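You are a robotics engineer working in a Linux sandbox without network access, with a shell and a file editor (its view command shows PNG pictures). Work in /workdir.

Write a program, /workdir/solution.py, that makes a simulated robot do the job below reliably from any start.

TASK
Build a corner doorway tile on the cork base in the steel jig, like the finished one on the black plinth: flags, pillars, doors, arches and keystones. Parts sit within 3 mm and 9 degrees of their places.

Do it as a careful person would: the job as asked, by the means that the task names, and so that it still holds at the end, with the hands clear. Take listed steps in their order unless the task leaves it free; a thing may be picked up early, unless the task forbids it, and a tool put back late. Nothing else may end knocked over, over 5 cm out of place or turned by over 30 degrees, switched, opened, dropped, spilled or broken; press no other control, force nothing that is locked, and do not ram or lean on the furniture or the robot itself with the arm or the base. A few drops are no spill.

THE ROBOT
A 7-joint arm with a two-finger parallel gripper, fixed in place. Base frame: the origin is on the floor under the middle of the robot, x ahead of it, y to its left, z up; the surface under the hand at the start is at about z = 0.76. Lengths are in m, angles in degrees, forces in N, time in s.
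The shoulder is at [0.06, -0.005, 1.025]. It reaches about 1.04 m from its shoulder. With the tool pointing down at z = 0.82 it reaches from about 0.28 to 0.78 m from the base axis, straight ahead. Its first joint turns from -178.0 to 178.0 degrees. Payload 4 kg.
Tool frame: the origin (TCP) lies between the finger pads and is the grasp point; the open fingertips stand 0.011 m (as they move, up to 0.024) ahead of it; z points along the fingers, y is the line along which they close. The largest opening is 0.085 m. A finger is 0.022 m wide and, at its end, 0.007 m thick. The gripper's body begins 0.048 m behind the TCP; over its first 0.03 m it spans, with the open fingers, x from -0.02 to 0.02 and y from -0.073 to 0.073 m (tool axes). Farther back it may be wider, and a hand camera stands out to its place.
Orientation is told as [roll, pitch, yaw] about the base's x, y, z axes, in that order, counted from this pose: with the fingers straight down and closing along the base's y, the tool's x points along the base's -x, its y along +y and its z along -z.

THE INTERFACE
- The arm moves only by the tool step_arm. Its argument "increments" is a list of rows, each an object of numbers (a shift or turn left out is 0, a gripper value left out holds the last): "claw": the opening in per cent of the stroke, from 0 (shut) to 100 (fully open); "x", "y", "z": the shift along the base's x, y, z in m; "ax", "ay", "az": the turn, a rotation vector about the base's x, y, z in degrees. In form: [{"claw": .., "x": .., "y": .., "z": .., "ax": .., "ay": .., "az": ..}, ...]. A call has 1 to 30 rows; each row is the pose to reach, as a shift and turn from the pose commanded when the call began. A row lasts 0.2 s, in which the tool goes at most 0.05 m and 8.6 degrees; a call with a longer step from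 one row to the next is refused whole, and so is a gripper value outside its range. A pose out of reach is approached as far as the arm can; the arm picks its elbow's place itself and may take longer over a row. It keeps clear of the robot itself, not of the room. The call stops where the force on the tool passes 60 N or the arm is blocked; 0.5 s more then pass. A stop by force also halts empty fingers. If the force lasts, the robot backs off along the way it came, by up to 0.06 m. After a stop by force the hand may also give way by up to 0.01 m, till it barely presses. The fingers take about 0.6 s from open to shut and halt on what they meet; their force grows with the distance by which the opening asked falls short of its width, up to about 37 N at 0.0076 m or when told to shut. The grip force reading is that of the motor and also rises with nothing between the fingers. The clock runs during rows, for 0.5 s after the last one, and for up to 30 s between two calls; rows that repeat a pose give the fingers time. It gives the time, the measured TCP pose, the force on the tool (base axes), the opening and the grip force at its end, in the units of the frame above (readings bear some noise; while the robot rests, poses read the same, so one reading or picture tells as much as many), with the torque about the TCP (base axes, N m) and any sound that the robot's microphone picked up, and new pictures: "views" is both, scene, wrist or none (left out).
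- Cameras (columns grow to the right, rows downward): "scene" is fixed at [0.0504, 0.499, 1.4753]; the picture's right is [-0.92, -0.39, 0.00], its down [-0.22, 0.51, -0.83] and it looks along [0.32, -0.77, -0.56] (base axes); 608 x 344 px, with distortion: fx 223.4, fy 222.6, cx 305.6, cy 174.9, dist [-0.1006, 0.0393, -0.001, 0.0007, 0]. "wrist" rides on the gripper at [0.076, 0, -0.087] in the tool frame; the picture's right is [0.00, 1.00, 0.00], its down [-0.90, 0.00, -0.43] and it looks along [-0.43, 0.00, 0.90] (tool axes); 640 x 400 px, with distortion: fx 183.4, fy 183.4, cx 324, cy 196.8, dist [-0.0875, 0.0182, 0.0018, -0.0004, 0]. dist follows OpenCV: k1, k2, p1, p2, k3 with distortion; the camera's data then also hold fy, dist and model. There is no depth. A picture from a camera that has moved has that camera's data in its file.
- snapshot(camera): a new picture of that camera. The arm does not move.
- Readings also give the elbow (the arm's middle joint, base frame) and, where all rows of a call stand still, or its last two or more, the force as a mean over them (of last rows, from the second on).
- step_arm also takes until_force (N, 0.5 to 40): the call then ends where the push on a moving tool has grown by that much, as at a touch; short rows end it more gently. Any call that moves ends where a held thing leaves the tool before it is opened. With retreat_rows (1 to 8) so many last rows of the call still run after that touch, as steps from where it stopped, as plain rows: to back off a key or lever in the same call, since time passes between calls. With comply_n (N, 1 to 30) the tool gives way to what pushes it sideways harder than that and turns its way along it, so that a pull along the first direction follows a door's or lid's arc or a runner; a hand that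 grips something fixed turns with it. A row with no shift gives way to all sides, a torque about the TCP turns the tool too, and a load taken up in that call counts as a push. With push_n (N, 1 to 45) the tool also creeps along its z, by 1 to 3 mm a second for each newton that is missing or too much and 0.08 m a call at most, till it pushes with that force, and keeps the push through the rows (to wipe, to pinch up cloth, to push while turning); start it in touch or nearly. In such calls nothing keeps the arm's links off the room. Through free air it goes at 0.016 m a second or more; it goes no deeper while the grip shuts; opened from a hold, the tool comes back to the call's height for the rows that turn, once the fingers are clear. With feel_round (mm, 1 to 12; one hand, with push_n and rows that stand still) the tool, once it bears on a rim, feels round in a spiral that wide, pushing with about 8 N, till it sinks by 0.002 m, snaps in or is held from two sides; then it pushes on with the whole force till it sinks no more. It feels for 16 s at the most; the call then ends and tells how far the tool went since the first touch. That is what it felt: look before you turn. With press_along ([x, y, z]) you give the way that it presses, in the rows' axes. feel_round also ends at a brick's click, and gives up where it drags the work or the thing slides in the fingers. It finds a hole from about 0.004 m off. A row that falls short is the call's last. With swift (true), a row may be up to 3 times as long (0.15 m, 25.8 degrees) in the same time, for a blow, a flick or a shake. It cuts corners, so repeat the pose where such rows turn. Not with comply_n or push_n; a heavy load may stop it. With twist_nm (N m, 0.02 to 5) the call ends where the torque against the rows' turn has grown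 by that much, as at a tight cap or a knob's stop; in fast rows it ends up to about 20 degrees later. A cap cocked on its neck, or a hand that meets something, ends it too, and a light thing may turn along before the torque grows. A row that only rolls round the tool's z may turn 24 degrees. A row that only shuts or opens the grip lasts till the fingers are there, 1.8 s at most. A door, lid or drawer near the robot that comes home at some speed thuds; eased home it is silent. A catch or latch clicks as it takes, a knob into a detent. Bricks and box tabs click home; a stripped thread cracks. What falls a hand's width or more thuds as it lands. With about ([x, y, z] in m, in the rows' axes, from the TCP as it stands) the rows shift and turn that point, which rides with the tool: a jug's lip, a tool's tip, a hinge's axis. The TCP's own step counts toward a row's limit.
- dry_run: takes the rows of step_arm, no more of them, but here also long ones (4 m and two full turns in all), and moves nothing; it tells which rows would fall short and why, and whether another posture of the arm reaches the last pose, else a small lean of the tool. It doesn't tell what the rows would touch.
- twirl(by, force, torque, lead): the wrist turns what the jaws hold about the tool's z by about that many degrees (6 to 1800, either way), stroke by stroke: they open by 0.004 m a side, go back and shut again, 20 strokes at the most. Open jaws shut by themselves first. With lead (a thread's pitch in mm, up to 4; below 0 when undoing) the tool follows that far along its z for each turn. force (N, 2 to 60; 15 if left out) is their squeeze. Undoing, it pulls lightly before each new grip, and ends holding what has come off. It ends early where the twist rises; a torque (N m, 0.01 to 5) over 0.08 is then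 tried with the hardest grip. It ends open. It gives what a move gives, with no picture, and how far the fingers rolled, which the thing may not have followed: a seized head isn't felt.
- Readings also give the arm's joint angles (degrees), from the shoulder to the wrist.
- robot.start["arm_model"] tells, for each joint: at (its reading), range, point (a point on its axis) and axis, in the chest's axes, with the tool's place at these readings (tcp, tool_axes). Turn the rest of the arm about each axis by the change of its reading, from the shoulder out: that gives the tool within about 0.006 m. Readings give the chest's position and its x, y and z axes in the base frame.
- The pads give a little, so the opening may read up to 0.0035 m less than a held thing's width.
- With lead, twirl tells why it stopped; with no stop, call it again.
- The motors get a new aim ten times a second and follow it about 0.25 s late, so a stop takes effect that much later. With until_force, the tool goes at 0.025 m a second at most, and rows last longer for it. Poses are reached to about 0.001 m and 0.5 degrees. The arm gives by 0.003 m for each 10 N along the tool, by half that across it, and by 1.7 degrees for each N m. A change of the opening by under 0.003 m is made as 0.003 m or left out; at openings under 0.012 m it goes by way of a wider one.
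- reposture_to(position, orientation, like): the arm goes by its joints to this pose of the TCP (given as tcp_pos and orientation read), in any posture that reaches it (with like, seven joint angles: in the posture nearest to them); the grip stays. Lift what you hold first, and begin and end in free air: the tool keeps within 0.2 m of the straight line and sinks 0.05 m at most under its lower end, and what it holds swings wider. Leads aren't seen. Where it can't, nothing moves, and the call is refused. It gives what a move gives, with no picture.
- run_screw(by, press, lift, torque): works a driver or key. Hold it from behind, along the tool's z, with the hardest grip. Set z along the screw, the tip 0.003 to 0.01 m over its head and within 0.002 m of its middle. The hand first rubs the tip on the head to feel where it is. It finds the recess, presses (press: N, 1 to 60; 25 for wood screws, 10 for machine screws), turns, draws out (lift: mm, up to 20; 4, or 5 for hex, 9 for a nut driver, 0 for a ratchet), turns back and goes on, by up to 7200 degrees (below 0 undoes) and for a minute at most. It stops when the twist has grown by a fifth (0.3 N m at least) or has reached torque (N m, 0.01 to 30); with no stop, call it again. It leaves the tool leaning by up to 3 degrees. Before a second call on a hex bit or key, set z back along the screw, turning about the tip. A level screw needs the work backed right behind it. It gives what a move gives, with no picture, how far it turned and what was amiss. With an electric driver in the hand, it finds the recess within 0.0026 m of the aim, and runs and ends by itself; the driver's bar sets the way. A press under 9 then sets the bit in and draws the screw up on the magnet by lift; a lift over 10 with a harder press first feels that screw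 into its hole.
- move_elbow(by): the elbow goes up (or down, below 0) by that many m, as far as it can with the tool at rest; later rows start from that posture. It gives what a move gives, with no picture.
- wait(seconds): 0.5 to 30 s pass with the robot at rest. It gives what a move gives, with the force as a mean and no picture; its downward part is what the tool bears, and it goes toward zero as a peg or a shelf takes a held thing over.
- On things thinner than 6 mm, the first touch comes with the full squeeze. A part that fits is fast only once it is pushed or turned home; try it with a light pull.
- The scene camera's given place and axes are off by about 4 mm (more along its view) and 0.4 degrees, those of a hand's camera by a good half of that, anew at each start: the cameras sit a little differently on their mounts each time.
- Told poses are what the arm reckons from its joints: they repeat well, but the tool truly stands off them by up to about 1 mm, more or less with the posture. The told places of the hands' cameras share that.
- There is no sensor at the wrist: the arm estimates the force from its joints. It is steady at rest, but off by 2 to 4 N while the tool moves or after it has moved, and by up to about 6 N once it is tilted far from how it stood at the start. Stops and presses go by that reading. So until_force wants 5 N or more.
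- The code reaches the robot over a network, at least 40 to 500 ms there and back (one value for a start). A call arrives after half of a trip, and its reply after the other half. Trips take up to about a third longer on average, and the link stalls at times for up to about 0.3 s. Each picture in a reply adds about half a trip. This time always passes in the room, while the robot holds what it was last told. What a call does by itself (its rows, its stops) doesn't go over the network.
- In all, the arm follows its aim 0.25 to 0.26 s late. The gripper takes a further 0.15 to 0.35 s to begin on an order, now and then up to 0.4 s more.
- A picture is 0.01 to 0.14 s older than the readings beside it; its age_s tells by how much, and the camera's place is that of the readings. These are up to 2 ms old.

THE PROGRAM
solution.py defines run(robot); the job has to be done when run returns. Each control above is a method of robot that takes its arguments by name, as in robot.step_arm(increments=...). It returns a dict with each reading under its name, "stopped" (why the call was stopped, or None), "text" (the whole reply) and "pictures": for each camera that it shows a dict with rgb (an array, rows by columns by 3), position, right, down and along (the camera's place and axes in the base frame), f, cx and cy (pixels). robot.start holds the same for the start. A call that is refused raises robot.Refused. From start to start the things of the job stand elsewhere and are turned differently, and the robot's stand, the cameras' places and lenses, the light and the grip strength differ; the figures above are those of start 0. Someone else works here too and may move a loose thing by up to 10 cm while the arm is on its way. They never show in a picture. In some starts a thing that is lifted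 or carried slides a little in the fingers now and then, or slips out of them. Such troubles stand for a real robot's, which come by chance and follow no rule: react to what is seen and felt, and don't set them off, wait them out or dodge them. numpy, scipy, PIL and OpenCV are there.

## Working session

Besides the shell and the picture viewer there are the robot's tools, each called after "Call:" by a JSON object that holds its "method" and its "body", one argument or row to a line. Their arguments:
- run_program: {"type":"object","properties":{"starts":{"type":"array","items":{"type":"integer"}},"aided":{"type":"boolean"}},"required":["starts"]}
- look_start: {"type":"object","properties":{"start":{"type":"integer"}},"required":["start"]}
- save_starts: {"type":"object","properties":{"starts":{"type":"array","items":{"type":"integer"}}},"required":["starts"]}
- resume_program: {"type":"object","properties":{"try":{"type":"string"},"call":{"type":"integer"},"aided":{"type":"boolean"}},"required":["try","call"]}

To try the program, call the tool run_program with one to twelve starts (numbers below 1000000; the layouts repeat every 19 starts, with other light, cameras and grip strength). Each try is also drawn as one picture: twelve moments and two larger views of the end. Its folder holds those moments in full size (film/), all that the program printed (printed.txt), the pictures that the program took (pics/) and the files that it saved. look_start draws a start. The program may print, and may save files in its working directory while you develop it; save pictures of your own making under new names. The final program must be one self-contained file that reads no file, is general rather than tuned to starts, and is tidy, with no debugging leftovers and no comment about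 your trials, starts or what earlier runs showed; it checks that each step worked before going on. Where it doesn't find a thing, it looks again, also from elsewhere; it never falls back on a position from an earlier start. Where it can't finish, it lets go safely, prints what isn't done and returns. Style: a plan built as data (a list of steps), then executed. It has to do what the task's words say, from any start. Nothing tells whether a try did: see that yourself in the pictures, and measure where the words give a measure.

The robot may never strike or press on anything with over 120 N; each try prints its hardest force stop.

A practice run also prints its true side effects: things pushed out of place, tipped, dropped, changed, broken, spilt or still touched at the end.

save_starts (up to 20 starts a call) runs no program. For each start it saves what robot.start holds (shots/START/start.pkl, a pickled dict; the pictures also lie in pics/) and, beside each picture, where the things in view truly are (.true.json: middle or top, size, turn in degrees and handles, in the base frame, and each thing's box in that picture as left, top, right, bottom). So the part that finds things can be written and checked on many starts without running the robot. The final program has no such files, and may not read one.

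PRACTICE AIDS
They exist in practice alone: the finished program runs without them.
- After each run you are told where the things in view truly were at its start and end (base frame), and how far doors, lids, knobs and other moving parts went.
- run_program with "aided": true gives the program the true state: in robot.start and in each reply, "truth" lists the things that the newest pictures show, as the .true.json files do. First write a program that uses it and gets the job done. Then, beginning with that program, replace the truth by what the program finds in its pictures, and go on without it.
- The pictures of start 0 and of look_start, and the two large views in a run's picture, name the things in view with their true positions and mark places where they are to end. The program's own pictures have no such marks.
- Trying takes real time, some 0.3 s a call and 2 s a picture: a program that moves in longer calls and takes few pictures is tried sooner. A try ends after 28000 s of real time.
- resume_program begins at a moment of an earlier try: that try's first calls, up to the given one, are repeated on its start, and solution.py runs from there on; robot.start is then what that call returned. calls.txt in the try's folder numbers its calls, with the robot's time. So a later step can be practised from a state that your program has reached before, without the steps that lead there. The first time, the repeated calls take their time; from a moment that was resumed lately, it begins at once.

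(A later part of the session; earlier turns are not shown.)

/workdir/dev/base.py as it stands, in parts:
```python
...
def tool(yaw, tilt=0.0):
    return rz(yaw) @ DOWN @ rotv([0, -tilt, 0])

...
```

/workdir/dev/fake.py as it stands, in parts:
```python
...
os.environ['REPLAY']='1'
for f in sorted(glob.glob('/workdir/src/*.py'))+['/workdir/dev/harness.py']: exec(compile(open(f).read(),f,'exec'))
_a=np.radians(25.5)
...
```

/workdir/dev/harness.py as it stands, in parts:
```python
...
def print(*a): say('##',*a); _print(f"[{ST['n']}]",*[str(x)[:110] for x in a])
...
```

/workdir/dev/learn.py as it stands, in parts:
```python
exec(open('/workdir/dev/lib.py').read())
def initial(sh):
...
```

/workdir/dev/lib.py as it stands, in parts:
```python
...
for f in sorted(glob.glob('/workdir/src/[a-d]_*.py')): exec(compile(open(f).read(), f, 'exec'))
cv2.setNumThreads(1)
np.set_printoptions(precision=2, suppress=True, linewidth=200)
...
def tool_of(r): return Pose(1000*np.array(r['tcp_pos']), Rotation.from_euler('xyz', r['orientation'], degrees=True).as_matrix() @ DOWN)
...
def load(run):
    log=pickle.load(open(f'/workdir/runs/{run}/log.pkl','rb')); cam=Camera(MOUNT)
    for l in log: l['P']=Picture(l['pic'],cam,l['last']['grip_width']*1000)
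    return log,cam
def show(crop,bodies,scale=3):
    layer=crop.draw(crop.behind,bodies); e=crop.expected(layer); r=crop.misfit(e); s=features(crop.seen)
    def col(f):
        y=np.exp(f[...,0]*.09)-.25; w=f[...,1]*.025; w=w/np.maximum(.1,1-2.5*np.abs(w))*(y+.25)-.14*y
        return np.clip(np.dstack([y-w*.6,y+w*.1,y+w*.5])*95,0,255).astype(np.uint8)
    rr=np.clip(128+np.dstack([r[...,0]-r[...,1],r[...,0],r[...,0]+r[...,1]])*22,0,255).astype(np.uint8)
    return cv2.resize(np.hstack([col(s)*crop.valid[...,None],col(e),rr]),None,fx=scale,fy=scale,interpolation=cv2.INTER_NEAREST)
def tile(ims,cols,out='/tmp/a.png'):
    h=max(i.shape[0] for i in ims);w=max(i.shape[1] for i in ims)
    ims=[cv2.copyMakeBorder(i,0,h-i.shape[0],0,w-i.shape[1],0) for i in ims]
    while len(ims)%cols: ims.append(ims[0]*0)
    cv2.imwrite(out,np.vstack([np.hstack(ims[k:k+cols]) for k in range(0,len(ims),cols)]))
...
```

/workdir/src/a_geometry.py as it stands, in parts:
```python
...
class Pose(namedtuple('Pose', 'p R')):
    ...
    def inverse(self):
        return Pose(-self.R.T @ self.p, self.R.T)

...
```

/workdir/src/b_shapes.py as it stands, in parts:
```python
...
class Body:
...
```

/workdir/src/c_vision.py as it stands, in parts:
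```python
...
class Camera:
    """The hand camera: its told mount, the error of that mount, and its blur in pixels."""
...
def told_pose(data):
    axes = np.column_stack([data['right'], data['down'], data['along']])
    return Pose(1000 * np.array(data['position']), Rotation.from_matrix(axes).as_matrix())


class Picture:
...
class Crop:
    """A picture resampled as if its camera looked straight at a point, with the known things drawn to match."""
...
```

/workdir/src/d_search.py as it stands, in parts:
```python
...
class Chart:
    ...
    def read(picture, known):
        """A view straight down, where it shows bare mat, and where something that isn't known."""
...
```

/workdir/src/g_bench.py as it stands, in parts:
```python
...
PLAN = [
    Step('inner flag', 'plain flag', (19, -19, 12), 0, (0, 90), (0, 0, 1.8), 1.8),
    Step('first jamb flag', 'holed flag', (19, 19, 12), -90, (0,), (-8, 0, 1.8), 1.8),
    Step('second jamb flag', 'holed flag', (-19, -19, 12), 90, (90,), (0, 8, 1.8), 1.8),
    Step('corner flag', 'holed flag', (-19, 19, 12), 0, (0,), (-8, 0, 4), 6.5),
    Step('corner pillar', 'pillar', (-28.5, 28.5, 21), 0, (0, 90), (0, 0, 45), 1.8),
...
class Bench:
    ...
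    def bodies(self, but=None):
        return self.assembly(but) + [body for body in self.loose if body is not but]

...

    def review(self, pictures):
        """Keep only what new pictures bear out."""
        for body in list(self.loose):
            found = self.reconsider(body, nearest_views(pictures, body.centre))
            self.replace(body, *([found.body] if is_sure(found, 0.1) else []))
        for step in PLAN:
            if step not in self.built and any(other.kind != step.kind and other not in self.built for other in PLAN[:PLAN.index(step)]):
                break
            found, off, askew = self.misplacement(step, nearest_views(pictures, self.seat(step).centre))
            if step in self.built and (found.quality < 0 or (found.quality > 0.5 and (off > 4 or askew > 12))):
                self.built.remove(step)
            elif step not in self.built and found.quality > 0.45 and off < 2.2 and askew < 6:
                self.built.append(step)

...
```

View /workdir/start0/pics/000_wrist.png

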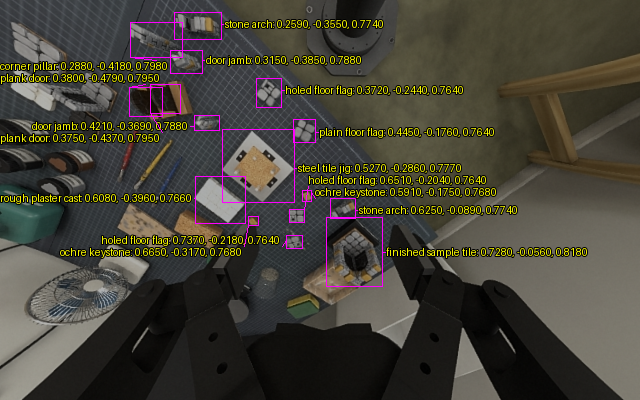

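Call:
{"method": "run_program", "body": {
  "starts": [200,202,107,100],
  "aided": true
}}

```text
start 200: the program ran to its end; ended at 629 s after 358 calls; force stops 0; side effects: none; picture: runs/014_start200/film.png
truly, at the start (base frame, m): holed floor flag middle [0.097, -0.504, 0.764], turned -135.0 degrees; holed floor flag middle [0.414, -0.404, 0.764], turned -76.0 degrees; holed floor flag middle [0.33, -0.64, 0.764], turned -153.0 degrees; plain floor flag middle [0.155, -0.41, 0.764], turned 174.0 degrees; corner pillar middle [0.285, -0.405, 0.798], turned 137.0 degrees; door jamb middle [-0.043, -0.476, 0.788], turned 66.0 degrees; door jamb middle [0.34, -0.465, 0.788], turned -38.0 degrees; plank door middle [0.012, -0.57, 0.795], turned -179.0 degrees; plank door middle [0.011, -0.528, 0.795], turned -179.0 degrees; stone arch middle [0.395, -0.477, 0.774], turned 75.0 degrees; stone arch middle [-0.153, -0.431, 0.774], turned 91.0 degrees; ochre keystone middle [0.164, -0.36, 0.768], turned -176.0 degrees; ochre keystone middle [0.209, -0.367, 0.768], turned -59.0 degrees; steel tile jig middle [0.22, -0.525, 0.777], turned 180.0 degrees; rough plaster cast middle [0.2, -0.66, 0.766], turned 180.0 degrees; slotted parts holder middle [0.012, -0.549, 0.769], turned -179.0 degrees
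truly, at the end (base frame, m): holed floor flag middle [0.097, -0.504, 0.764], turned -135.0 degrees; holed floor flag middle [0.414, -0.404, 0.764], turned -76.0 degrees; holed floor flag middle [0.33, -0.64, 0.764], turned -153.0 degrees; plain floor flag middle [0.2, -0.512, 0.78], turned -180.0 degrees; corner pillar middle [0.285, -0.405, 0.798], turned 137.0 degrees; door jamb middle [-0.043, -0.476, 0.788], turned 66.0 degrees; door jamb middle [0.34, -0.465, 0.788], turned -38.0 degrees; plank door middle [0.012, -0.57, 0.795], turned -179.0 degrees; plank door middle [0.011, -0.528, 0.795], turned -179.0 degrees; stone arch middle [0.395, -0.477, 0.774], turned 75.0 degrees; stone arch middle [-0.153, -0.431, 0.774], turned 91.0 degrees; ochre keystone middle [0.164, -0.36, 0.768], turned -176.0 degrees; ochre keystone middle [0.209, -0.367, 0.768], turned -59.0 degrees; slotted parts holder middle [0.012, -0.549, 0.769], turned -179.0 degrees; single doorway tile middle [-0.125, -0.63, 0.789], turned 180.0 degrees; grey floor tile middle [-0.21, -0.63, 0.764], turned -175.0 degrees
[71] inner flag: the inner flag does not sit right
[112] inner flag: the fingers met something at the plain flag
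[157] inner flag: the fingers met something at the plain flag
[199] inner flag: the fingers met something at the plain flag
[239] inner flag: the fingers met something at the plain flag
[283] inner flag: the fingers met something at the plain flag
[325] inner flag: the fingers met something at the plain flag
[357] Stopped: the inner flag failed again and again.
[358] Not done: inner flag, first jamb flag, second jamb flag, corner flag, corner pillar, first jamb, second jamb, 
calls 358 sim 629s real 641s cpu 149s feels 0

start 202: the program ran to its end; ended at 1057 s after 603 calls; force stops 0; side effects: none; picture: runs/014_start202/film.png
truly, at the start (base frame, m): holed floor flag middle [0.215, -0.271, 0.764], turned 155.0 degrees; holed floor flag middle [0.306, -0.188, 0.764], turned -94.0 degrees; holed floor flag middle [0.428, -0.081, 0.764], turned -9.0 degrees; plain floor flag middle [0.546, -0.229, 0.764], turned -3.0 degrees; corner pillar middle [0.271, -0.252, 0.798], turned 149.0 degrees; door jamb middle [0.2, -0.463, 0.788], turned -70.0 degrees; door jamb middle [0.397, -0.143, 0.788], turned 75.0 degrees; plank door middle [0.262, -0.411, 0.795], turned -147.0 degrees; plank door middle [0.239, -0.376, 0.795], turned -147.0 degrees; stone arch middle [0.322, -0.345, 0.774], turned 170.0 degrees; stone arch middle [0.474, -0.029, 0.774], turned 137.0 degrees; ochre keystone middle [0.548, -0.12, 0.768], turned -64.0 degrees; ochre keystone middle [0.63, -0.17, 0.768], turned -41.0 degrees; finished sample tile middle [0.622, -0.021, 0.818], turned -135.0 degrees; open tile box middle [0.781, -0.074, 0.777], turned -135.0 degrees; steel tile jig middle [0.421, -0.251, 0.777], turned -135.0 degrees
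truly, at the end (base frame, m): holed floor flag middle [0.441, -0.236, 0.776], turned -133.0 degrees; holed floor flag middle [0.416, -0.263, 0.776], turned 137.0 degrees; holed floor flag middle [0.413, -0.21, 0.776], turned -43.0 degrees; plain floor flag middle [0.388, -0.238, 0.776], turned -132.0 degrees; corner pillar middle [0.455, -0.235, 0.819], turned -133.0 degrees; door jamb middle [0.413, -0.197, 0.809], turned 134.0 degrees; door jamb middle [0.417, -0.277, 0.809], turned -132.0 degrees; plank door middle [0.477, -0.147, 0.79], turned -90.0 degrees; plank door middle [0.603, -0.241, 0.763], turned 30.0 degrees; stone arch middle [0.322, -0.345, 0.774], turned 170.0 degrees; stone arch middle [0.474, -0.029, 0.774], turned 137.0 degrees; ochre keystone middle [0.548, -0.12, 0.768], turned -64.0 degrees; ochre keystone middle [0.63, -0.17, 0.768], turned -41.0 degrees; slotted parts holder middle [0.251, -0.394, 0.769], turned -147.0 degrees; single doorway tile middle [0.251, -0.569, 0.789], turned -135.0 degrees; grey floor tile middle [0.191, -0.629, 0.764], turned -130.0 degrees
[165] second jamb flag: the second jamb flag does not go in as it is held
[213] corner flag: stopped in row 10: the held thing left the tool; the commanded pose is now the measured one
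[214] corner flag: the holed flag is not in the fingers as it should be
[280] corner flag: the corner flag does not go in as it is held
[393] second jamb: the second jamb does not go in as it is held
[481] first door: the first door does not go in as it is held
[522] first door: the door is not where it was
[565] first door: the first door does not go in as it is held
[602] Stopped: the door lies where the fingers cannot take it.
[603] Not done: first door, second door, first arch, second arch, first keystone, second keystone
calls 603 sim 1057s real 1437s cpu 260s feels 14

start 107: the program ran to its end; ended at 1035 s after 521 calls; force stops 0; side effects: none; picture: runs/014_start107/film.png
truly, at the start (base frame, m): holed floor flag middle [0.215, -0.271, 0.764], turned 155.0 degrees; holed floor flag middle [0.306, -0.188, 0.764], turned -94.0 degrees; holed floor flag middle [0.428, -0.081, 0.764], turned -9.0 degrees; plain floor flag middle [0.546, -0.229, 0.764], turned -3.0 degrees; corner pillar middle [0.271, -0.252, 0.798], turned 149.0 degrees; door jamb middle [0.2, -0.463, 0.788], turned -70.0 degrees; door jamb middle [0.397, -0.143, 0.788], turned 75.0 degrees; plank door middle [0.262, -0.411, 0.795], turned -147.0 degrees; plank door middle [0.239, -0.376, 0.795], turned -147.0 degrees; stone arch middle [0.322, -0.345, 0.774], turned 170.0 degrees; stone arch middle [0.474, -0.029, 0.774], turned 137.0 degrees; ochre keystone middle [0.548, -0.12, 0.768], turned -64.0 degrees; ochre keystone middle [0.63, -0.17, 0.768], turned -41.0 degrees; steel tile jig middle [0.421, -0.251, 0.777], turned -135.0 degrees; rough plaster cast middle [0.502, -0.361, 0.766], turned -135.0 degrees; finished sample tile middle [0.622, -0.021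, 0.818], turned -135.0 degrees
truly, at the end (base frame, m): holed floor flag middle [0.44, -0.24, 0.776], turned -129.0 degrees; holed floor flag middle [0.416, -0.269, 0.776], turned 141.0 degrees; holed floor flag middle [0.411, -0.216, 0.776], turned -39.0 degrees; plain floor flag middle [0.387, -0.246, 0.776], turned -129.0 degrees; corner pillar middle [0.454, -0.239, 0.819], turned -129.0 degrees; door jamb middle [0.409, -0.203, 0.809], turned 141.0 degrees; door jamb middle [0.418, -0.282, 0.809], turned -129.0 degrees; plank door middle [0.494, -0.141, 0.782], turned 150.0 degrees; plank door middle [0.594, -0.256, 0.782], turned -60.0 degrees; stone arch middle [0.322, -0.345, 0.774], turned 170.0 degrees; stone arch middle [0.474, -0.029, 0.774], turned 137.0 degrees; ochre keystone middle [0.548, -0.12, 0.768], turned -64.0 degrees; ochre keystone middle [0.63, -0.17, 0.768], turned -41.0 degrees; slotted parts holder middle [0.251, -0.393, 0.769], turned -147.0 degrees; single doorway tile middle [0.251, -0.569, 0.789], turned -135.0 degrees; grey floor tile middle [0.191, -0.629, 0.764], turned -130.0 degrees
[155] second jamb flag: the second jamb flag does not go in as it is held
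[230] corner flag: the corner flag does not go in as it is held
[364] second jamb: the second jamb does not go in as it is held
[433] first door: the first door does not go in as it is held
[483] first door: the first door does not go in as it is held
[520] Stopped: the door lies where the fingers cannot take it.
[521] Not done: first door, second door, first arch, second arch, first keystone, second keystone
calls 521 sim 1035s real 1393s cpu 269s feels 10

start 100: the program ran to its end; ended at 2775 s after 1220 calls; force stops 0; side effects: none; picture: runs/014_start100/film.png
truly, at the start (base frame, m): holed floor flag middle [0.457, -0.651, 0.764], turned -7.0 degrees; holed floor flag middle [0.361, -0.643, 0.764], turned -161.0 degrees; holed floor flag middle [0.382, -0.435, 0.764], turned -99.0 degrees; plain floor flag middle [0.424, -0.56, 0.764], turned -107.0 degrees; corner pillar middle [0.01, -0.405, 0.798], turned -155.0 degrees; door jamb middle [-0.101, -0.361, 0.788], turned -178.0 degrees; door jamb middle [0.122, -0.375, 0.788], turned -70.0 degrees; plank door middle [0.046, -0.51, 0.795], turned 144.0 degrees; plank door middle [0.071, -0.477, 0.795], turned 144.0 degrees; stone arch middle [0.231, -0.401, 0.774], turned 163.0 degrees; stone arch middle [0.07, -0.378, 0.774], turned -102.0 degrees; ochre keystone middle [0.16, -0.414, 0.768], turned 76.0 degrees; ochre keystone middle [0.478, -0.592, 0.768], turned -136.0 degrees; slotted parts holder middle [0.058, -0.494, 0.769], turned 144.0 degrees; steel tile jig middle [0.27, -0.525, 0.777], turned 180.0 degrees; rough plaster cast middle [0.25, -0.66, 0.766], turned 180.0 degrees
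truly, at the end (base frame, m): holed floor flag middle [0.296, -0.526, 0.776], turned -177.0 degrees; holed floor flag middle [0.292, -0.488, 0.776], turned -86.0 degrees; holed floor flag middle [0.259, -0.531, 0.776], turned 91.0 degrees; plain floor flag middle [0.255, -0.492, 0.776], turned -175.0 degrees; corner pillar middle [0.306, -0.535, 0.819], turned -175.0 degrees; door jamb middle [0.419, -0.48, 0.788], turned 120.0 degrees; door jamb middle [0.25, -0.54, 0.809], turned -174.0 degrees; plank door middle [0.046, -0.511, 0.795], turned 143.0 degrees; plank door middle [0.071, -0.478, 0.795], turned 143.0 degrees; stone arch middle [0.231, -0.401, 0.774], turned 163.0 degrees; stone arch middle [0.07, -0.378, 0.774], turned -102.0 degrees; ochre keystone middle [0.16, -0.414, 0.768], turned 76.0 degrees; ochre keystone middle [0.478, -0.592, 0.768], turned -136.0 degrees; finished sample tile middle [0.575, -0.505, 0.818], turned 180.0 degrees; open tile box middle [0.65, -0.655, 0.777], turned 180.0 degrees; basing gravel tub middle [0.5, -0.78, 0.793], turned 180.0 degrees
[115] first jamb flag: the first jamb flag does not go in as it is held
[167] first jamb flag: the first jamb flag does not go in as it is held
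[170] first jamb flag: stopped in row 5: the held thing left the tool; the commanded pose is now the measured one
[171] first jamb flag: the holed flag is not in the fingers as it should be
[298] corner flag: the corner flag does not go in as it is held
[345] corner pillar: the corner pillar does not go in as it is held
[434] first jamb: the first jamb does not go in as it is held
[435] first jamb: the arm fell short
[524] second jamb: the second jamb does not go in as it is held
[574] second jamb: the second jamb does not go in as it is held
[645] second jamb: the jig is not where it was
[727] inner flag: the plain flag is not in the fingers as it should be
[766] inner flag: the arm fell short
[803] inner flag: the arm fell short
[841] inner flag: the arm fell short
[879] inner flag: the arm fell short
[917] inner flag: the arm fell short
[955] inner flag: the arm fell short
[993] inner flag: the arm fell short
[1031] inner flag: the arm fell short
[1068] inner flag: the arm fell short
[1106] inner flag: the arm fell short
[1144] inner flag: the arm fell short
[1181] inner flag: the arm fell short
[1219] inner flag: the arm fell short
[1219] Stopped: the inner flag failed again and again.
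[1220] Not done: inner flag, first jamb flag, second jamb flag, corner flag, second jamb, first door, second door, fi
calls 1220 sim 2774s real 7568s cpu 4981s feels 19
```

```bash
cd /workdir; cut -c1-260 runs/014_start202/diag.txt | head -150
```

```text
[50 69s]     id arch q 0.76 g 8707 [-194. -119.   13.] [0. 0. 1.]
[50 69s]     id keystone q 0.81 g 5215 [-182.   -3.    8.] [0. 0. 1.]
[50 69s]     id holed flag q 0.83 g 7987 [-125. -116.    4.] [0. 0. 1.]
[50 69s]     id jamb q 0.72 g 3532 [-59. -93.  28.] [0. 0. 1.]
[50 69s]     id plain flag q 0.86 g 7627 [-105.   72.    4.] [0. 0. 1.]
[50 69s]     id holed flag q 0.86 g 8588 [  37. -125.    4.] [0. 0. 1.]
[50 69s]     id holed flag q 0.30 g 1957 [-224.  247.    4.] [0. 0. 1.]
[50 69s]     id pillar q 0.73 g 5598 [ 107. -105.   38.] [0. 0. 1.]
[50 69s]     id arch q 0.79 g 9572 [136.  -3.  13.] [0. 0. 1.]
[50 69s]     id holed flag q 0.84 g 7171 [ 161. -131.    4.] [0. 0. 1.]
[50 69s]     id holder q 0.76 g 43139 [221. -19.   9.] [0. 0. 1.]
[50 69s]     id jamb q 0.80 g 3947 [306.  -5.  28.] [0. 0. 1.]
[50 69s]     id keystone q 0.73 g 4990 [-206.   91.    8.] [0. 0. 1.]
[50 69s] survey 33s cpu missing [] built 0 cam [ 0.3  2.   0.2 -0.1 -0.   0.1] 0.80 [('arc', -194, -119, 13, 0), ('key', -182, -3, 8, 0), ('hol', -125, -116, 4, 0), ('jam', -59, -93, 28, 0), ('pla', -105, 72, 4, 0), ('hol', 37, -125, 4, 0), ('pil', 107, -105, 
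[50 69s] == inner flag 0.0s at [-105.   72.    4.] r 538 up [0. 0. 1.] slack 7 direct
[54 104s]   examine q 0.83 moved [0.5 0.6 0. ] 0.1 truth d [-1.2 -1.1  0.3] yaw 0.2 tilt 0
[57 108s]   took w 36.7 hold-nominal [0.1 0.  0.2]
[59 113s]   jig q 0.89 [-0.3 -0.1 -0.1] 0.1 z -0.1
[59 113s]   hold q 0.73 [-5.2  5.5] -3.8 to seat [-3.1  4.8 19.8] truth d [ 2.7 -2.8  6.6] yaw 0.1 tilt 1
[63 117s]   jig q 0.87 [0.2 0.  0.6] -0.2 z 0.5
[63 117s]   hold q 0.67 [ 4.  -5.3] 3.0 to seat [ 2.7 -2.8  4.4] truth d [-0.3  0.6  1.4] yaw -0.1 tilt 4
[67 120s]   jig q 0.87 [ 0.  -0.2 -0. ] 0.1 z 0.5
[67 120s]   hold q 0.67 [-0.5  0.5] -1.1 to seat [-0.9  0.3 -1.4] truth d [ 0.4 -0.2  2.2] yaw 0.4 tilt 1
[74 132s]   jig q 0.90 [ 0.  -0.3  0.1] 0.0 z 0.5
[74 132s]   sits inner flag q 0.80 [ 0.5 -0.1 -0.7] 1.7 truth d [-0.6  0.4 -0.2] yaw -0.9 tilt 0
[78 138s] == first jamb flag 0.3s at [  37. -125.    3.] r 311 up [0. 0. 1.] slack 7 turn: close [0. 1. 0.] slants 10 10 -> up [0. 0. 1.] at [-103.  113.    3.]
[82 146s]   examine q 0.84 moved [0.  0.1 0. ] 0.2 truth d [-0.8  0.5  0.3] yaw -0.4 tilt 0
[85 150s]   took w 36.7 hold-nominal [-0.4  0.   0.3]
[87 156s]   hold q 0.69 [ 0.8 -1.4] -1.8 to seat [152.5  19.1   1.6] truth d [-0.8  0.2 -0.9] yaw 0.2 tilt 0
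[91 162s] == first jamb flag 0.0s at [-103.  113.    3.] r 575 up [0. 0. 1.] slack 7 direct
[95 166s]   examine q 0.77 moved [-0.7  1.   0. ] 0.1 truth d [ 0.2 -0.1  0.3] yaw -0.1 tilt 0
[99 170s]   took w 36.7 hold-nominal [-0.  -0.  -0.2]
[101 174s]   jig q 0.85 [ 0.2  1.  -0.8] 0.0 z -0.2
[101 174s]   hold q 0.45 [0.4 0.2] 9.6 to seat [-0.7 -1.2 34.3] truth d [0.1 0.5 0.3] yaw 0.3 tilt 0
[104 194s]   FEEL 1.5 from [-0.5 -0.5 13.5] went [ 1.9 -0.3 10.6] 17s
[105 194s]   jig q 0.69 [-0.3 -0.5  0.8] 0.1 z 0.5
[105 194s]   hold q 0.56 [ 1.5 -2.4] -4.1 to seat [ 1.4 -1.2  4.1] truth d [-1.8  1.  -1.3] yaw -0.3 tilt 9
[112 217s]   FEEL 2.0 from [0.6 0.1 3. ] went [ 0.3 -0.   0.3] 17s
[113 217s]   jig q 0.72 [-0.4  1.1 -0.1] -0.3 z 0.4
[113 217s]   hold q 0.6 [ 0.1 -0.6] -4.6 to seat [ 1.6 -1.2  3.5] truth d [-1.4  1.9 -1.6] yaw 0.1 tilt 4
[120 231s]   FEEL 3.0 from [-0.2  0.2  2.9] went [-0.5  2.   0.2] 7s
[121 231s]   jig q 0.77 [-1.9  0.4 -0.2] -1.3 z 0.2
[121 231s]   hold q 0.61 [-0.5  0.5] -2.6 to seat [ 0.4 -0.8  2.3] truth d [-0.6  1.2 -1.2] yaw -0.3 tilt 1
[128 242s]   jig q 0.87 [ 0.4  0.1 -0.1] -0.0 z 0.1
[128 242s]   sits first jamb flag q 0.80 [-0.2 -0.5 -0.6] 2.1 truth d [-0.7  0.2  0.2] yaw 0.6 tilt 0
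[130 245s] == second jamb flag 0.0s at [-123. -116.    4.] r 378 up [0. 0. 1.] slack 7 direct
[134 250s]   examine q 0.82 moved [-0.7 -0.   0. ] 0.3 truth d [-0.1 -0.3  0.3] yaw 0.5 tilt 0
[140 257s]   took w 37.1 hold-nominal [ 0.   0.  -0.5]
[142 261s]   jig q 0.84 [-0.5  0.2 -0.1] -0.1 z -0.0
[142 261s]   hold q 0.73 [-2.8  3.8] -6.7 to seat [ 2.2  1.1 29.9] truth d [-2.9 -1.8  4.4] yaw -1.2 tilt 1
[148 286s]   FEEL 1.5 from [ 1.4  1.2 15.9] went [-2.5 -0.2 18.9] 20s
[149 286s]   jig q 0.80 [0.1 0.2 0.3] 0.1 z 0.2
[149 286s]   hold q 0.72 [ 5.6 -8.5] 3.0 to seat [-1.3 -2.2  5.6] truth d [ 0.4  1.3 -3.5] yaw -0.5 tilt 5
[156 309s]   FEEL 2.0 from [ 0.5 -0.4  5.1] went [ 0.2 -0.2  0.2] 17s
[157 309s]   jig q 0.80 [ 1.1  1.3 -0.3] -1.2 z -0.0
[157 309s]   hold q 0.7 [ 0.7 -0.2] 0.4 to seat [-1.8 -2.2  5.4] truth d [ 1.4  2.  -4.1] yaw -0.4 tilt 2
[164 332s]   FEEL 3.0 from [ 0.9 -0.6  5.6] went [3.2 5.1 0.1] 17s
[165 332s]   jig q 0.81 [-2.1  2.7  0.1] 0.3 z 0.1
[165 332s]   hold q 0.74 [-0.7  0.9] -0.2 to seat [-2.  -1.3  4.5] truth d [ 0.8  1.4 -3.3] yaw 0.1 tilt 2
[165 332s] ## second jamb flag: the second jamb flag does not go in as it is held
[201 373s]   jig q 0.75 [ 0.5 -0.6  0. ] 0.3 z 0.0
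[201 373s]   sits inner flag q 0.71 [0.3 0.1 0. ] 3.0 
[201 373s]   sits first jamb flag q 0.75 [-0.7 -1.4 -0.7] 3.4 
[201 373s]   sits second jamb flag q 0.76 [ 0.5 -0.1 -0.2] 0.8 
[201 373s]   sits corner flag q -4.67 [-0.9 -0.4 -0.6] 6.0 
[201 373s] survey 4s cpu missing [] built 3 cam [ 0.3  2.   0.2 -0.1 -0.   0.1] 0.80 [('arc', -189, -120, 13, 0), ('key', -181, -4, 8, 0), ('jam', -54, -89, 28, 0), ('pil', 112, -95, 38, 0), ('arc', 138, 8, 13, 0), ('hol', 167, -119, 4, 0), ('hol', 223, -5, 9,
[201 373s] == corner flag 0.1s at [ 167. -119.    4.] r 313 up [0. 0. 1.] slack 7 turn: close [1. 0. 0.] slants 10 10 -> up [0. 0. 1.] at [355. -71.   4.]
[206 384s]   examine q 0.84 moved [-0.6  0.7  0. ] 0.1 truth d [ 0.3 -0.1  0.3] yaw 0.5 tilt 0
[212 391s]   took w 36.7 hold-nominal [0.4 0.  0.3]
[213 394s] ## corner flag: stopped in row 10: the held thing left the tool; the commanded pose is now the measured one
[214 396s] ## corner flag: the holed flag is not in the fingers as it should be
[247 434s]   jig q 0.84 [0.  0.3 0. ] 0.0 z 0.0
[247 434s]   sits inner flag q 0.77 [0.5 0.1 0. ] 1.6 
[247 434s]   sits first jamb flag q 0.78 [-0.6 -1.2 -0.8] 2.4 
[247 434s]   sits second jamb flag q 0.76 [ 0.4 -0.2  0.3] 1.1 
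[247 434s]   sits corner flag q -5.08 [-0.7  0.2 -0.5] 6.5 
[247 434s]     id holed flag q 0.86 g 8135 [ 251. -117.    4.] [0. 0. 1.]
[247 434s] survey 7s cpu missing [] built 3 cam [ 0.3  2.   0.2 -0.1 -0.   0.1] 0.80 [('arc', -188, -120, 13, 0), ('key', -181, -3, 8, 0), ('jam', -54, -89, 28, 0), ('pil', 112, -95, 38, 0), ('arc', 138, 8, 13, 0), ('hol', 223, -5, 9, 0), ('jam', 308, 11, 28, 
[247 434s] == corner flag 0.0s at [ 251. -117.    4.] r 344 up [0. 0. 1.] slack 7 direct
[251 449s]   examine q 0.82 moved [-0.5  0.6  0. ] 0.0 truth d [-0.4 -0.4  0.3] yaw 0.4 tilt 0
[256 454s]   took w 36.7 hold-nominal [-0.1  0.  -0.3]
[258 460s]   jig q 0.80 [-0.5  0.4  0.4] -0.2 z 0.4
[258 460s]   hold q 0.69 [-4.1  5.2] -6.7 to seat [ 3.8  2.3 27.1] truth d [-2.6 -2.4  5.8] yaw -0.5 tilt 0
[263 468s]   FEEL 1.5 from [ 1.8  1.1 14.4] went [-2.4 -0.3 12.6] 4s
[264 468s]   jig q 0.76 [-0.3 -0.2 -0.1] 0.0 z 0.3
[264 468s]   hold q 0.69 [ 5.2 -6.9] 5.5 to seat [-0.6 -1.2  9.1] truth d [ 1.   0.4 -1.2] yaw 0.2 tilt 7
[271 491s]   FEEL 2.0 from [-0.4 -0.8  7.4] went [ 0.1 -0.3  0.2] 17s
[272 491s]   jig q 0.75 [ 0.8  0.3 -0.2] 0.3 z 0.1
[272 491s]   hold q 0.65 [ 2.7 -4.9] 3.5 to seat [-3.  -3.4 12.3] truth d [ 2.5  3.1 -6.1] yaw -0.3 tilt 1
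[279 514s]   FEEL 3.0 from [ 0.  -0.4 12.1] went [1.4 2.2 0.2] 17s
[280 514s]   jig q 0.75 [0.6 2.2 0.1] 1.2 z 0.2
[280 514s]   hold q 0.62 [ 1.9 -2. ] 5.0 to seat [-4.5 -4.2 13.9] truth d [ 4.5  4.2 -7.9] yaw 0.2 tilt 1
[280 514s] ## corner flag: the corner flag does not go in as it is held
[316 556s]   jig q 0.76 [ 1.  -1.2  0. ] 0.1 z 0.0
[316 556s]   sits inner flag q 0.78 [ 0.3  0.4 -0.8] 1.7 
[316 556s]   sits first jamb flag q 0.68 [-1.2 -1.8 -0.9] 6.2 
[316 556s]   sits second jamb flag q 0.68 [ 0.4  0.2 -0.1] 4.7 
[316 556s]   sits corner flag q 0.76 [-0.2 -1.5 -0.7] 2.5 
[316 556s]   sits corner pillar q -1.32 [ 0.  -1.5 -1.4] 1.3 
[316 556s] survey 5s cpu missing [] built 4 cam [ 0.3  2.   0.2 -0.1 -0.   0.1] 0.80 [('arc', -189, -116, 13, 0), ('key', -178, 1, 8, 0), ('jam', -54, -87, 28, 0), ('pil', 112, -97, 38, 0), ('arc', 141, 5, 13, 0), ('hol', 226, -10, 9, 0), ('jam', 310, 4, 28, 0
[316 556s] == corner pillar 0.0s at [112. -97.  38.] r 330 up [0. 0. 1.] slack 7 direct
[320 567s]   examine q 0.74 moved [-0.7  0.9  0. ] 2.5 truth d [-0.4 -0.7  0.4] yaw -0.7 tilt 0
[323 572s]   took w 19.1 hold-nominal [ 0.6  0.  -0.5]
[325 576s]   jig q 0.85 [-0.6  0.9  0.3] -0.2 z 0.3
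[325 576s]   hold q 0.6 [0.8 1. ] -0.3 to seat [ 0.5 -1.6 22.4] truth d [0.5 0.1 1.7] yaw -0.8 tilt 0
[331 582s]   jig q 0.84 [-0.1  0.2 -0. ] -0.1 z 0.3
[331 582s]   hold q 0.52 [ 1.4 -2.7] -1.1 to seat [ 0.4 -1.3  1.4] truth d [-1.2  0.6 -1.3] yaw -0.9 tilt 0
[337 592s]   jig q 0.83 [ 0.  -0.4 -0.6] 0.2 z -0.3
[337 592s]   sits corner pillar q 0.66 [-0.5  0.2 -0.2] 1.0 truth d [ 0.2 -0.3  0.7] yaw -1.1 tilt 0
[339 594s] == first jamb 0.0s at [-54. -86.  28.] r 367 up [0. 0. 1.] slack 7 direct
[343 600s]   examine q 0.75 moved [-1.1  0.4  0. ] 1.9 truth d [-0.1 -0.1  0.2] yaw 0.6 tilt 0
[348 606s]   took w 19.1 hold-nominal [-0.4  0.  -0.3]
[350 612s]   jig q 0.80 [ 0.5 -0.1  0.5] -0.1 z 0.2
[350 612s]   hold q 0.53 [0.7 3. ] -0.7 to seat [ 0.5  0.9 20.8] truth d [0.2 0.6 2.2] yaw 0.0 tilt 0
[356 621s]   FEEL 1.5 from [ 0.1 -0.5  8.4] went [-0.4 -0.6 10.5] 4s
[357 621s]   jig q 0.78 [ 0.2 -0.2  0.3] 0.1 z 0.5
[357 621s]   hold q 0.34 [ 1.9 -0.3] 3.4 to seat [ 0.4  1.4 -2.1] truth d [-1.9 -1.7  1.8] yaw 0.0 tilt 1
[364 631s]   jig q 0.83 [-0.3 -0.  -0.6] 0.1 z -0.1
[364 631s]   sits first jamb q 0.67 [-0.4  0.1  0.3] 1.5 truth d [-0.3  0.7  0.3] yaw -0.1 tilt 0
[366 634s] == second jamb 0.3s at [310.   5.  28.] r 484 up [0. 0. 1.] slack 7 turn: close [-0. -1. -0.] slants 0 0 -> up [0. 0. 1.] at [344.   0.  28.]
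[370 641s]   examine q 0.77 moved [-0.4  0.   0. ] 0.6 truth d [0.  0.1 0.2] yaw 0.5 tilt 0
[373 646s]   took w 18.7 hold-nominal [-0.2  0.  -0.8]
[375 649s]   hold q 0.64 [-0.6 -0.8] 1.8 to seat [-247.2 -279.5   -7.9] truth d [-0.3 -0.5 -0.8] yaw 0.3 tilt 1
[379 655s] == second jamb 0.0s at [344.   0.  28.] r 496 up [0. 0. 1.] slack 7 direct
[383 663s]   examine q 0.75 moved [0.2 1.5 0. ] 0.3 truth d [-0.7 -0.6  0.2] yaw -0.3 tilt 0
[386 668s]   took w 18.7 hold-nominal [-0.1  0.   0.7]
[389 677s]   jig q 0.81 [-0.3  0.5  0.3] -0.2 z 0.2
[389 677s]   hold q 0.55 [ 3. -5.] -2.8 to seat [ 2.5 -2.9 29.2] truth d [-2.8  2.5 -5.2] yaw -0.3 tilt 0
[392 684s]   FEEL 1.5 from [ 0.7 -1.4 15.1] went [ 0.4 -0.   9.8] 4s
[393 684s]   jig q 0.80 [-0.3 -0.2 -0.3] 0.0 z -0.2
[393 684s]   hold q 0.45 [ 2.2 -3.2] 0.1 to seat [ 2.8 -3.2  8.9] truth d [-3.8  3.9 -8.5] yaw 0.2 tilt 2
[393 684s] ## second jamb: the second jamb does not go in as it is held
[429 727s]   jig q 0.83 [ 0.5 -0.3  0. ] 0.3 z 0.0
[429 727s]   sits inner flag q 0.77 [ 0.3  0.1 -0. ] 1.3 
[429 727s]   sits first jamb flag q 0.68 [-1.1 -1.3 -0.3] 8.1 
[429 727s]   sits second jamb flag q 0.78 [ 0.9  0.1 -0.5] 1.5 
[429 727s]   sits corner flag q 0.74 [ 0.2 -0.8 -0.1] 5.3 
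[429 727s]   sits corner pillar q 0.63 [-0.9 -0.1 -0.4] 1.0 
[429 727s]   sits first jamb q 0.59 [-1.5 -0.8 -0.8] 2.4 
[429 727s]   sits second jamb q -1.54 [ 1.1 -0.  -3.3] 7.1 
[429 727s] survey 4s cpu missing [] built 6 cam [ 0.3  2.   0.2 -0.1 -0.   0.1] 0.80 [('arc', -189, -114, 13, 0), ('key', -179, 2, 8, 0), ('arc', 140, 5, 13, 0), ('hol', 225, -10, 9, 0), ('doo', 229, 11, 34, 0), ('doo', 222, -31, 34, 0), ('key', -203, 95, 8, 0
[429 727s] == second jamb 0.0s at [-119.  -45.   28.] r 433 up [0. 0. 1.] slack 7 direct
[433 740s]   examine q 0.70 moved [-0.3 -0.2  0. ] 1.6 truth d [-0.6  0.4  0.2] yaw 0.0 tilt 0
[437 745s]   took w 19.1 hold-nominal [ 0.   0.  -0.3]
[439 748s]   jig q 0.81 [-0.2  0.4 -0.1] -0.2 z -0.1
[439 748s]   hold q 0.54 [ 4.  -5.3] -2.6 to seat [ 2.6 -3.3 29. ] truth d [-2.7  2.9 -4.7] yaw -0.3 tilt 0
[442 755s]   FEEL 1.5 from [ 0.7 -1.  16. ] went [ 0.7 -0.1 10.4] 4s
[443 755s]   jig q 0.80 [-0.1 -0.4  0. ] -0.1 z -0.0
[443 755s]   hold q 0.48 [ 1. -1.] 2.2 to seat [ 2.2 -2.2  6.7] truth d [-3.4  3.3 -6.5] yaw 0.0 tilt 3
[450 778s]   FEEL 2.0 from [ 0.7 -1.2  6.1] went [0.4 0.2 0.1] 17s
```

```bash
cd /workdir; cut -c1-260 runs/014_start200/diag.txt | head -30
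```

```text
[50 78s]     id keystone q 0.88 g 5756 [  10. -158.    8.] [0. 0. 1.]
[50 78s]     id pillar q 0.78 g 4329 [ -65. -121.   38.] [0. 0. 1.]
[50 78s]     id keystone q 0.88 g 5709 [  56. -164.    8.] [0. 0. 1.]
[50 78s]     id plain flag q 0.89 g 7676 [  65. -115.    4.] [0. 0. 1.]
[50 78s]     id jamb q 0.78 g 3866 [-120.  -60.   28.] [0. 0. 1.]
[50 78s]     id holed flag q 0.86 g 7514 [-194. -122.    4.] [0. 0. 1.]
[50 78s]     id arch q 0.79 g 9050 [-175.  -48.   13.] [0. 0. 1.]
[50 78s]     id holed flag q 0.90 g 8282 [122. -21.   4.] [0. 0. 1.]
[50 78s]     id holed flag q 0.87 g 7472 [-110.  115.    4.] [0. 0. 1.]
[50 78s]     id holder q 0.79 g 46592 [207.  24.   9.] [0. 0. 1.]
[50 78s]     id jamb q 0.78 g 3987 [263. -48.  28.] [0. 0. 1.]
[50 78s]     id arch q 0.83 g 8683 [373. -93.  13.] [0. 0. 1.]
[50 78s] survey 29s cpu missing [] built 0 cam [-0.7 -2.2  4.  -0.1  0.2  0.1] 1.10 [('key', 10, -158, 8, 0), ('pil', -65, -121, 38, 0), ('key', 56, -164, 8, 0), ('pla', 65, -115, 4, 0), ('jam', -120, -60, 28, 0), ('hol', -194, -122, 4, 0), ('arc', -175, -48, 
[50 78s] == inner flag 0.0s at [  65. -115.    4.] r 421 up [0. 0. 1.] slack 7 direct
[54 108s]   examine q 0.82 moved [-0.7  0.5  0. ] 0.1 truth d [ 0.8 -0.2  0.3] yaw 0.1 tilt 0
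[57 112s]   took w 36.9 hold-nominal [0.1 0.  0.2]
[59 116s]   jig q 0.88 [-0.4  0.6  0. ] 0.0 z 0.0
[59 116s]   hold q 0.68 [-4.4  5.1] -3.6 to seat [-0.3  3.6 11.3] truth d [ 0.4 -4.4  6. ] yaw 0.3 tilt 1
[65 123s]   jig q 0.86 [-0.2 -0.2 -0.2] 0.0 z -0.2
[65 123s]   hold q 0.62 [ 1.6 -1.6] 0.7 to seat [-0.1 -2.   1.8] truth d [ 0.4 -2.7  4.7] yaw -0.1 tilt 3
[71 134s]   jig q 0.84 [-0.  -0.4  0.7] 0.0 z 0.5
[71 134s]   sits inner flag q 0.41 [1.6 1.8 3.5] 6.9 truth d [ 0.3 -5.3  3.8] yaw 0.1 tilt 13
[71 134s] ## inner flag: the inner flag does not sit right
[103 177s]   jig q 0.86 [ 0.9 -0.2  0. ] -0.1 z 0.0
[103 177s]   sits inner flag q 0.69 [1.4 4.  0.6] 4.9 
[103 177s]     id plain flag q 0.48 g 4275 [422.  98.   4.] [0. 0. 1.]
[103 177s]     id plain flag q 0.57 g 4070 [421. 182.   4.] [0. 0. 1.]
[103 177s]     id plain flag q 0.26 g 2079 [-200.  112.    4.] [ 0.  0. -1.]
[103 177s]     id plain flag q 0.59 g 5009 [434. 113.   4.] [ 0.  0. -1.]
[103 177s]     id plain flag q 0.67 g 4932 [423. 182.   4.] [ 0.  0. -1.]
```

```bash
cd /workdir; cat > dev/rep.py <<'E'
"""Load a harness log."""
import sys,os,glob,pickle,time
for f in sorted(glob.glob('/workdir/src/*.py')): exec(compile(open(f).read(),f,'exec'))
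_l=open('/workdir/dev/lib.py').read(); exec(_l[_l.index('cv2.setNumThreads'):])
class Run:
    def __init__(s,name):
        s.log,s.ev=pickle.load(open(glob.glob(f'/workdir/runs/{name}/log.pkl')[0],'rb'))
        r=s.log[0][2]; s.cam=Camera(tool_of(r).inverse()@told_pose(r['pictures']['wrist']))
        st=[e[1] for e in s.ev if e[1]]
        if st: s.cam.error,s.cam.blur=st[0]['cam']
    def opening(s,n): return next(s.log[k][2]['grip_width'] for k in range(n,-1,-1) if 'grip_width' in s.log[k][2])*1000
    def pic(s,n): return Picture(s.log[n][2]['pictures']['wrist'],s.cam,s.opening(n))
    def truth(s,n): return s.log[n][2].get('truth',[])
    def pics(s,a,b): return [k for k in range(a,min(b,len(s.log))) if 'wrist' in (s.log[k][2].get('pictures') or {})]
def bench_of(st):
    b=Bench(Body('jig',Pose(*st['jig']))); b.loose=[Body(k,Pose(*p)) for k,p in st['loose']]; b.built=[PLAN[k] for k in st['built']]; return b
E
cat > /tmp/v.py <<'E'
exec(open('/workdir/dev/rep.py').read())
R=Run('014_start202'); ims=[]
for e in R.ev:
    if e[0]=='hold' and e[1]['n'] in (59,101,142,258,325,350,389,473,477,557):
        n=e[1]['n']; p=R.pic(n); b=bench_of(e[1]); h=Body(e[1]['held'][0],p.tool@Pose(*e[1]['held'][1]))
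        c=Crop(p,h.centre,h.shape.radius+8,(h.shape.radius+8)/70,b.bodies()); ims.append(show(c,[h],2))
print([e[1]['n'] for e in R.ev if e[0]=='hold'])
tile(ims,2)
E
export OMP_NUM_THREADS=1 OPENBLAS_NUM_THREADS=1; python3 /tmp/v.py; cut -c1-230 runs/014_start202/diag.txt | tail -n +151 | grep -v sits
```

```text
[59, 63, 67, 87, 101, 105, 113, 121, 142, 149, 157, 165, 258, 264, 272, 280, 325, 331, 350, 357, 375, 389, 393, 439, 443, 451, 459, 481, 565]
[451 778s]   jig q 0.79 [-1.4  2.5 -0.3] 1.0 z -0.4
[451 778s]   hold q 0.43 [0.7 0. ] 2.6 to seat [ 3.4 -4.7  6.3] truth d [-4.4  4.3 -5.7] yaw -0.7 tilt 1
[458 800s]   FEEL 3.0 from [-0.4 -1.   6.5] went [-0.3 -0.6  0.3] 17s
[459 800s]   jig q 0.50 [-1.   2.5 -0.8] -0.6 z -1.1
[459 800s]   hold q 0.45 [-2.  5.] 5.8 to seat [-1.2 -1.6  2.1] truth d [-3.2  2.7 -0.8] yaw 0.0 tilt 2
[466 813s]   jig q 0.84 [-1.9  1.2  1.3] 2.8 z 0.1
[469 817s] == first door 0.1s at [221. -34.  34.] r 417 up [0. 0. 1.] slack 7 direct
[473 825s]   examine q 0.28 moved [-0.2  0.2  0. ] 0.5 truth d [-0.7  0.1  0.6] yaw -0.7 tilt 0
[479 831s]   took w 6.1 hold-nominal [-0.   0.  -0.5]
[481 838s]   jig q 0.85 [ 0.3 -0.1 -0.1] 0.0 z 0.0
[481 838s]   hold q 0.25 [ 5.9 -2.3] -30.1 to seat [-4.5 -4.5 89.5] truth d [ 4.1  4.2 -2. ] yaw -0.4 tilt 0
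[481 838s] ## first door: the first door does not go in as it is held
[518 887s]   jig q 0.83 [-0.4  0.2  0. ] 0.2 z 0.0
[518 887s]     id door q 0.57 g 11736 [-334.  128.    3.] [ 0. -1.  0.]
[518 887s] survey 60s cpu missing [] built 7 cam [ 0.3  2.   0.2 -0.1 -0.   0.1] 0.80 [('arc', -194, -96, 13, 0), ('key', -177, 20, 8, 0), ('arc', 142, 5, 13, 0), ('hol', 226, -15, 9, 0), ('doo', 231, 6, 34, 0), ('key', -196, 114,
[518 887s] == first door 0.0s at [231.   6.  34.] r 459 up [0. 0. 1.] slack 7 direct
[522 923s]   examine q 0.21 moved [-0.   0.1  0. ] 0.4 truth d [-1.7  0.7  0.6] yaw -0.7 tilt 0
[522 923s] ## first door: the door is not where it was
[554 956s]   jig q 0.80 [-0.1 -0.   0. ] 0.2 z 0.0
[554 956s] survey 4s cpu missing [] built 7 cam [ 0.3  2.   0.2 -0.1 -0.   0.1] 0.80 [('arc', -194, -96, 13, 0), ('key', -177, 20, 8, 0), ('arc', 141, 5, 13, 0), ('hol', 225, -15, 9, 0), ('key', -195, 115, 8, 0), ('doo', -334, 129
[554 956s] == first door 0.0s at [231.   6.  34.] r 459 up [0. 0. 1.] slack 7 direct
[558 966s]   examine q 0.31 moved [-1.2  0.4  0. ] 0.8 truth d [-0.8  0.2  0.6] yaw -0.7 tilt 0
[563 972s]   took w 6.1 hold-nominal [-0.4  0.  -0.3]
[565 978s]   jig q 0.84 [ 0.   0.3 -0.3] -0.4 z -0.3
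[565 978s]   hold q 0.3 [ 6.7 -2.7] -31.1 to seat [-4.  -5.3 90. ] truth d [ 4.1  4.4 -2.1] yaw 0.2 tilt 0
[565 978s] ## first door: the first door does not go in as it is held
[602 1026s]   jig q 0.80 [0.6 0.2 0. ] 0.4 z 0.0
[602 1026s]     id door q 0.44 g 3892 [-331.  100.   22.] [-1.  0.  0.]
[602 1026s] survey 101s cpu missing [] built 7 cam [ 0.3  2.   0.2 -0.1 -0.   0.1] 0.80 [('arc', -194, -96, 13, 0), ('key', -176, 20, 8, 0), ('arc', 142, 4, 13, 0), ('hol', 226, -16, 9, 0), ('key', -195, 114, 8, 0), ('doo', -333, 
[602 1026s] ## Stopped: the door lies where the fingers cannot take it.
[603 1057s] ## Not done: first door, second door, first arch, second arch, first keystone, second keystone
```

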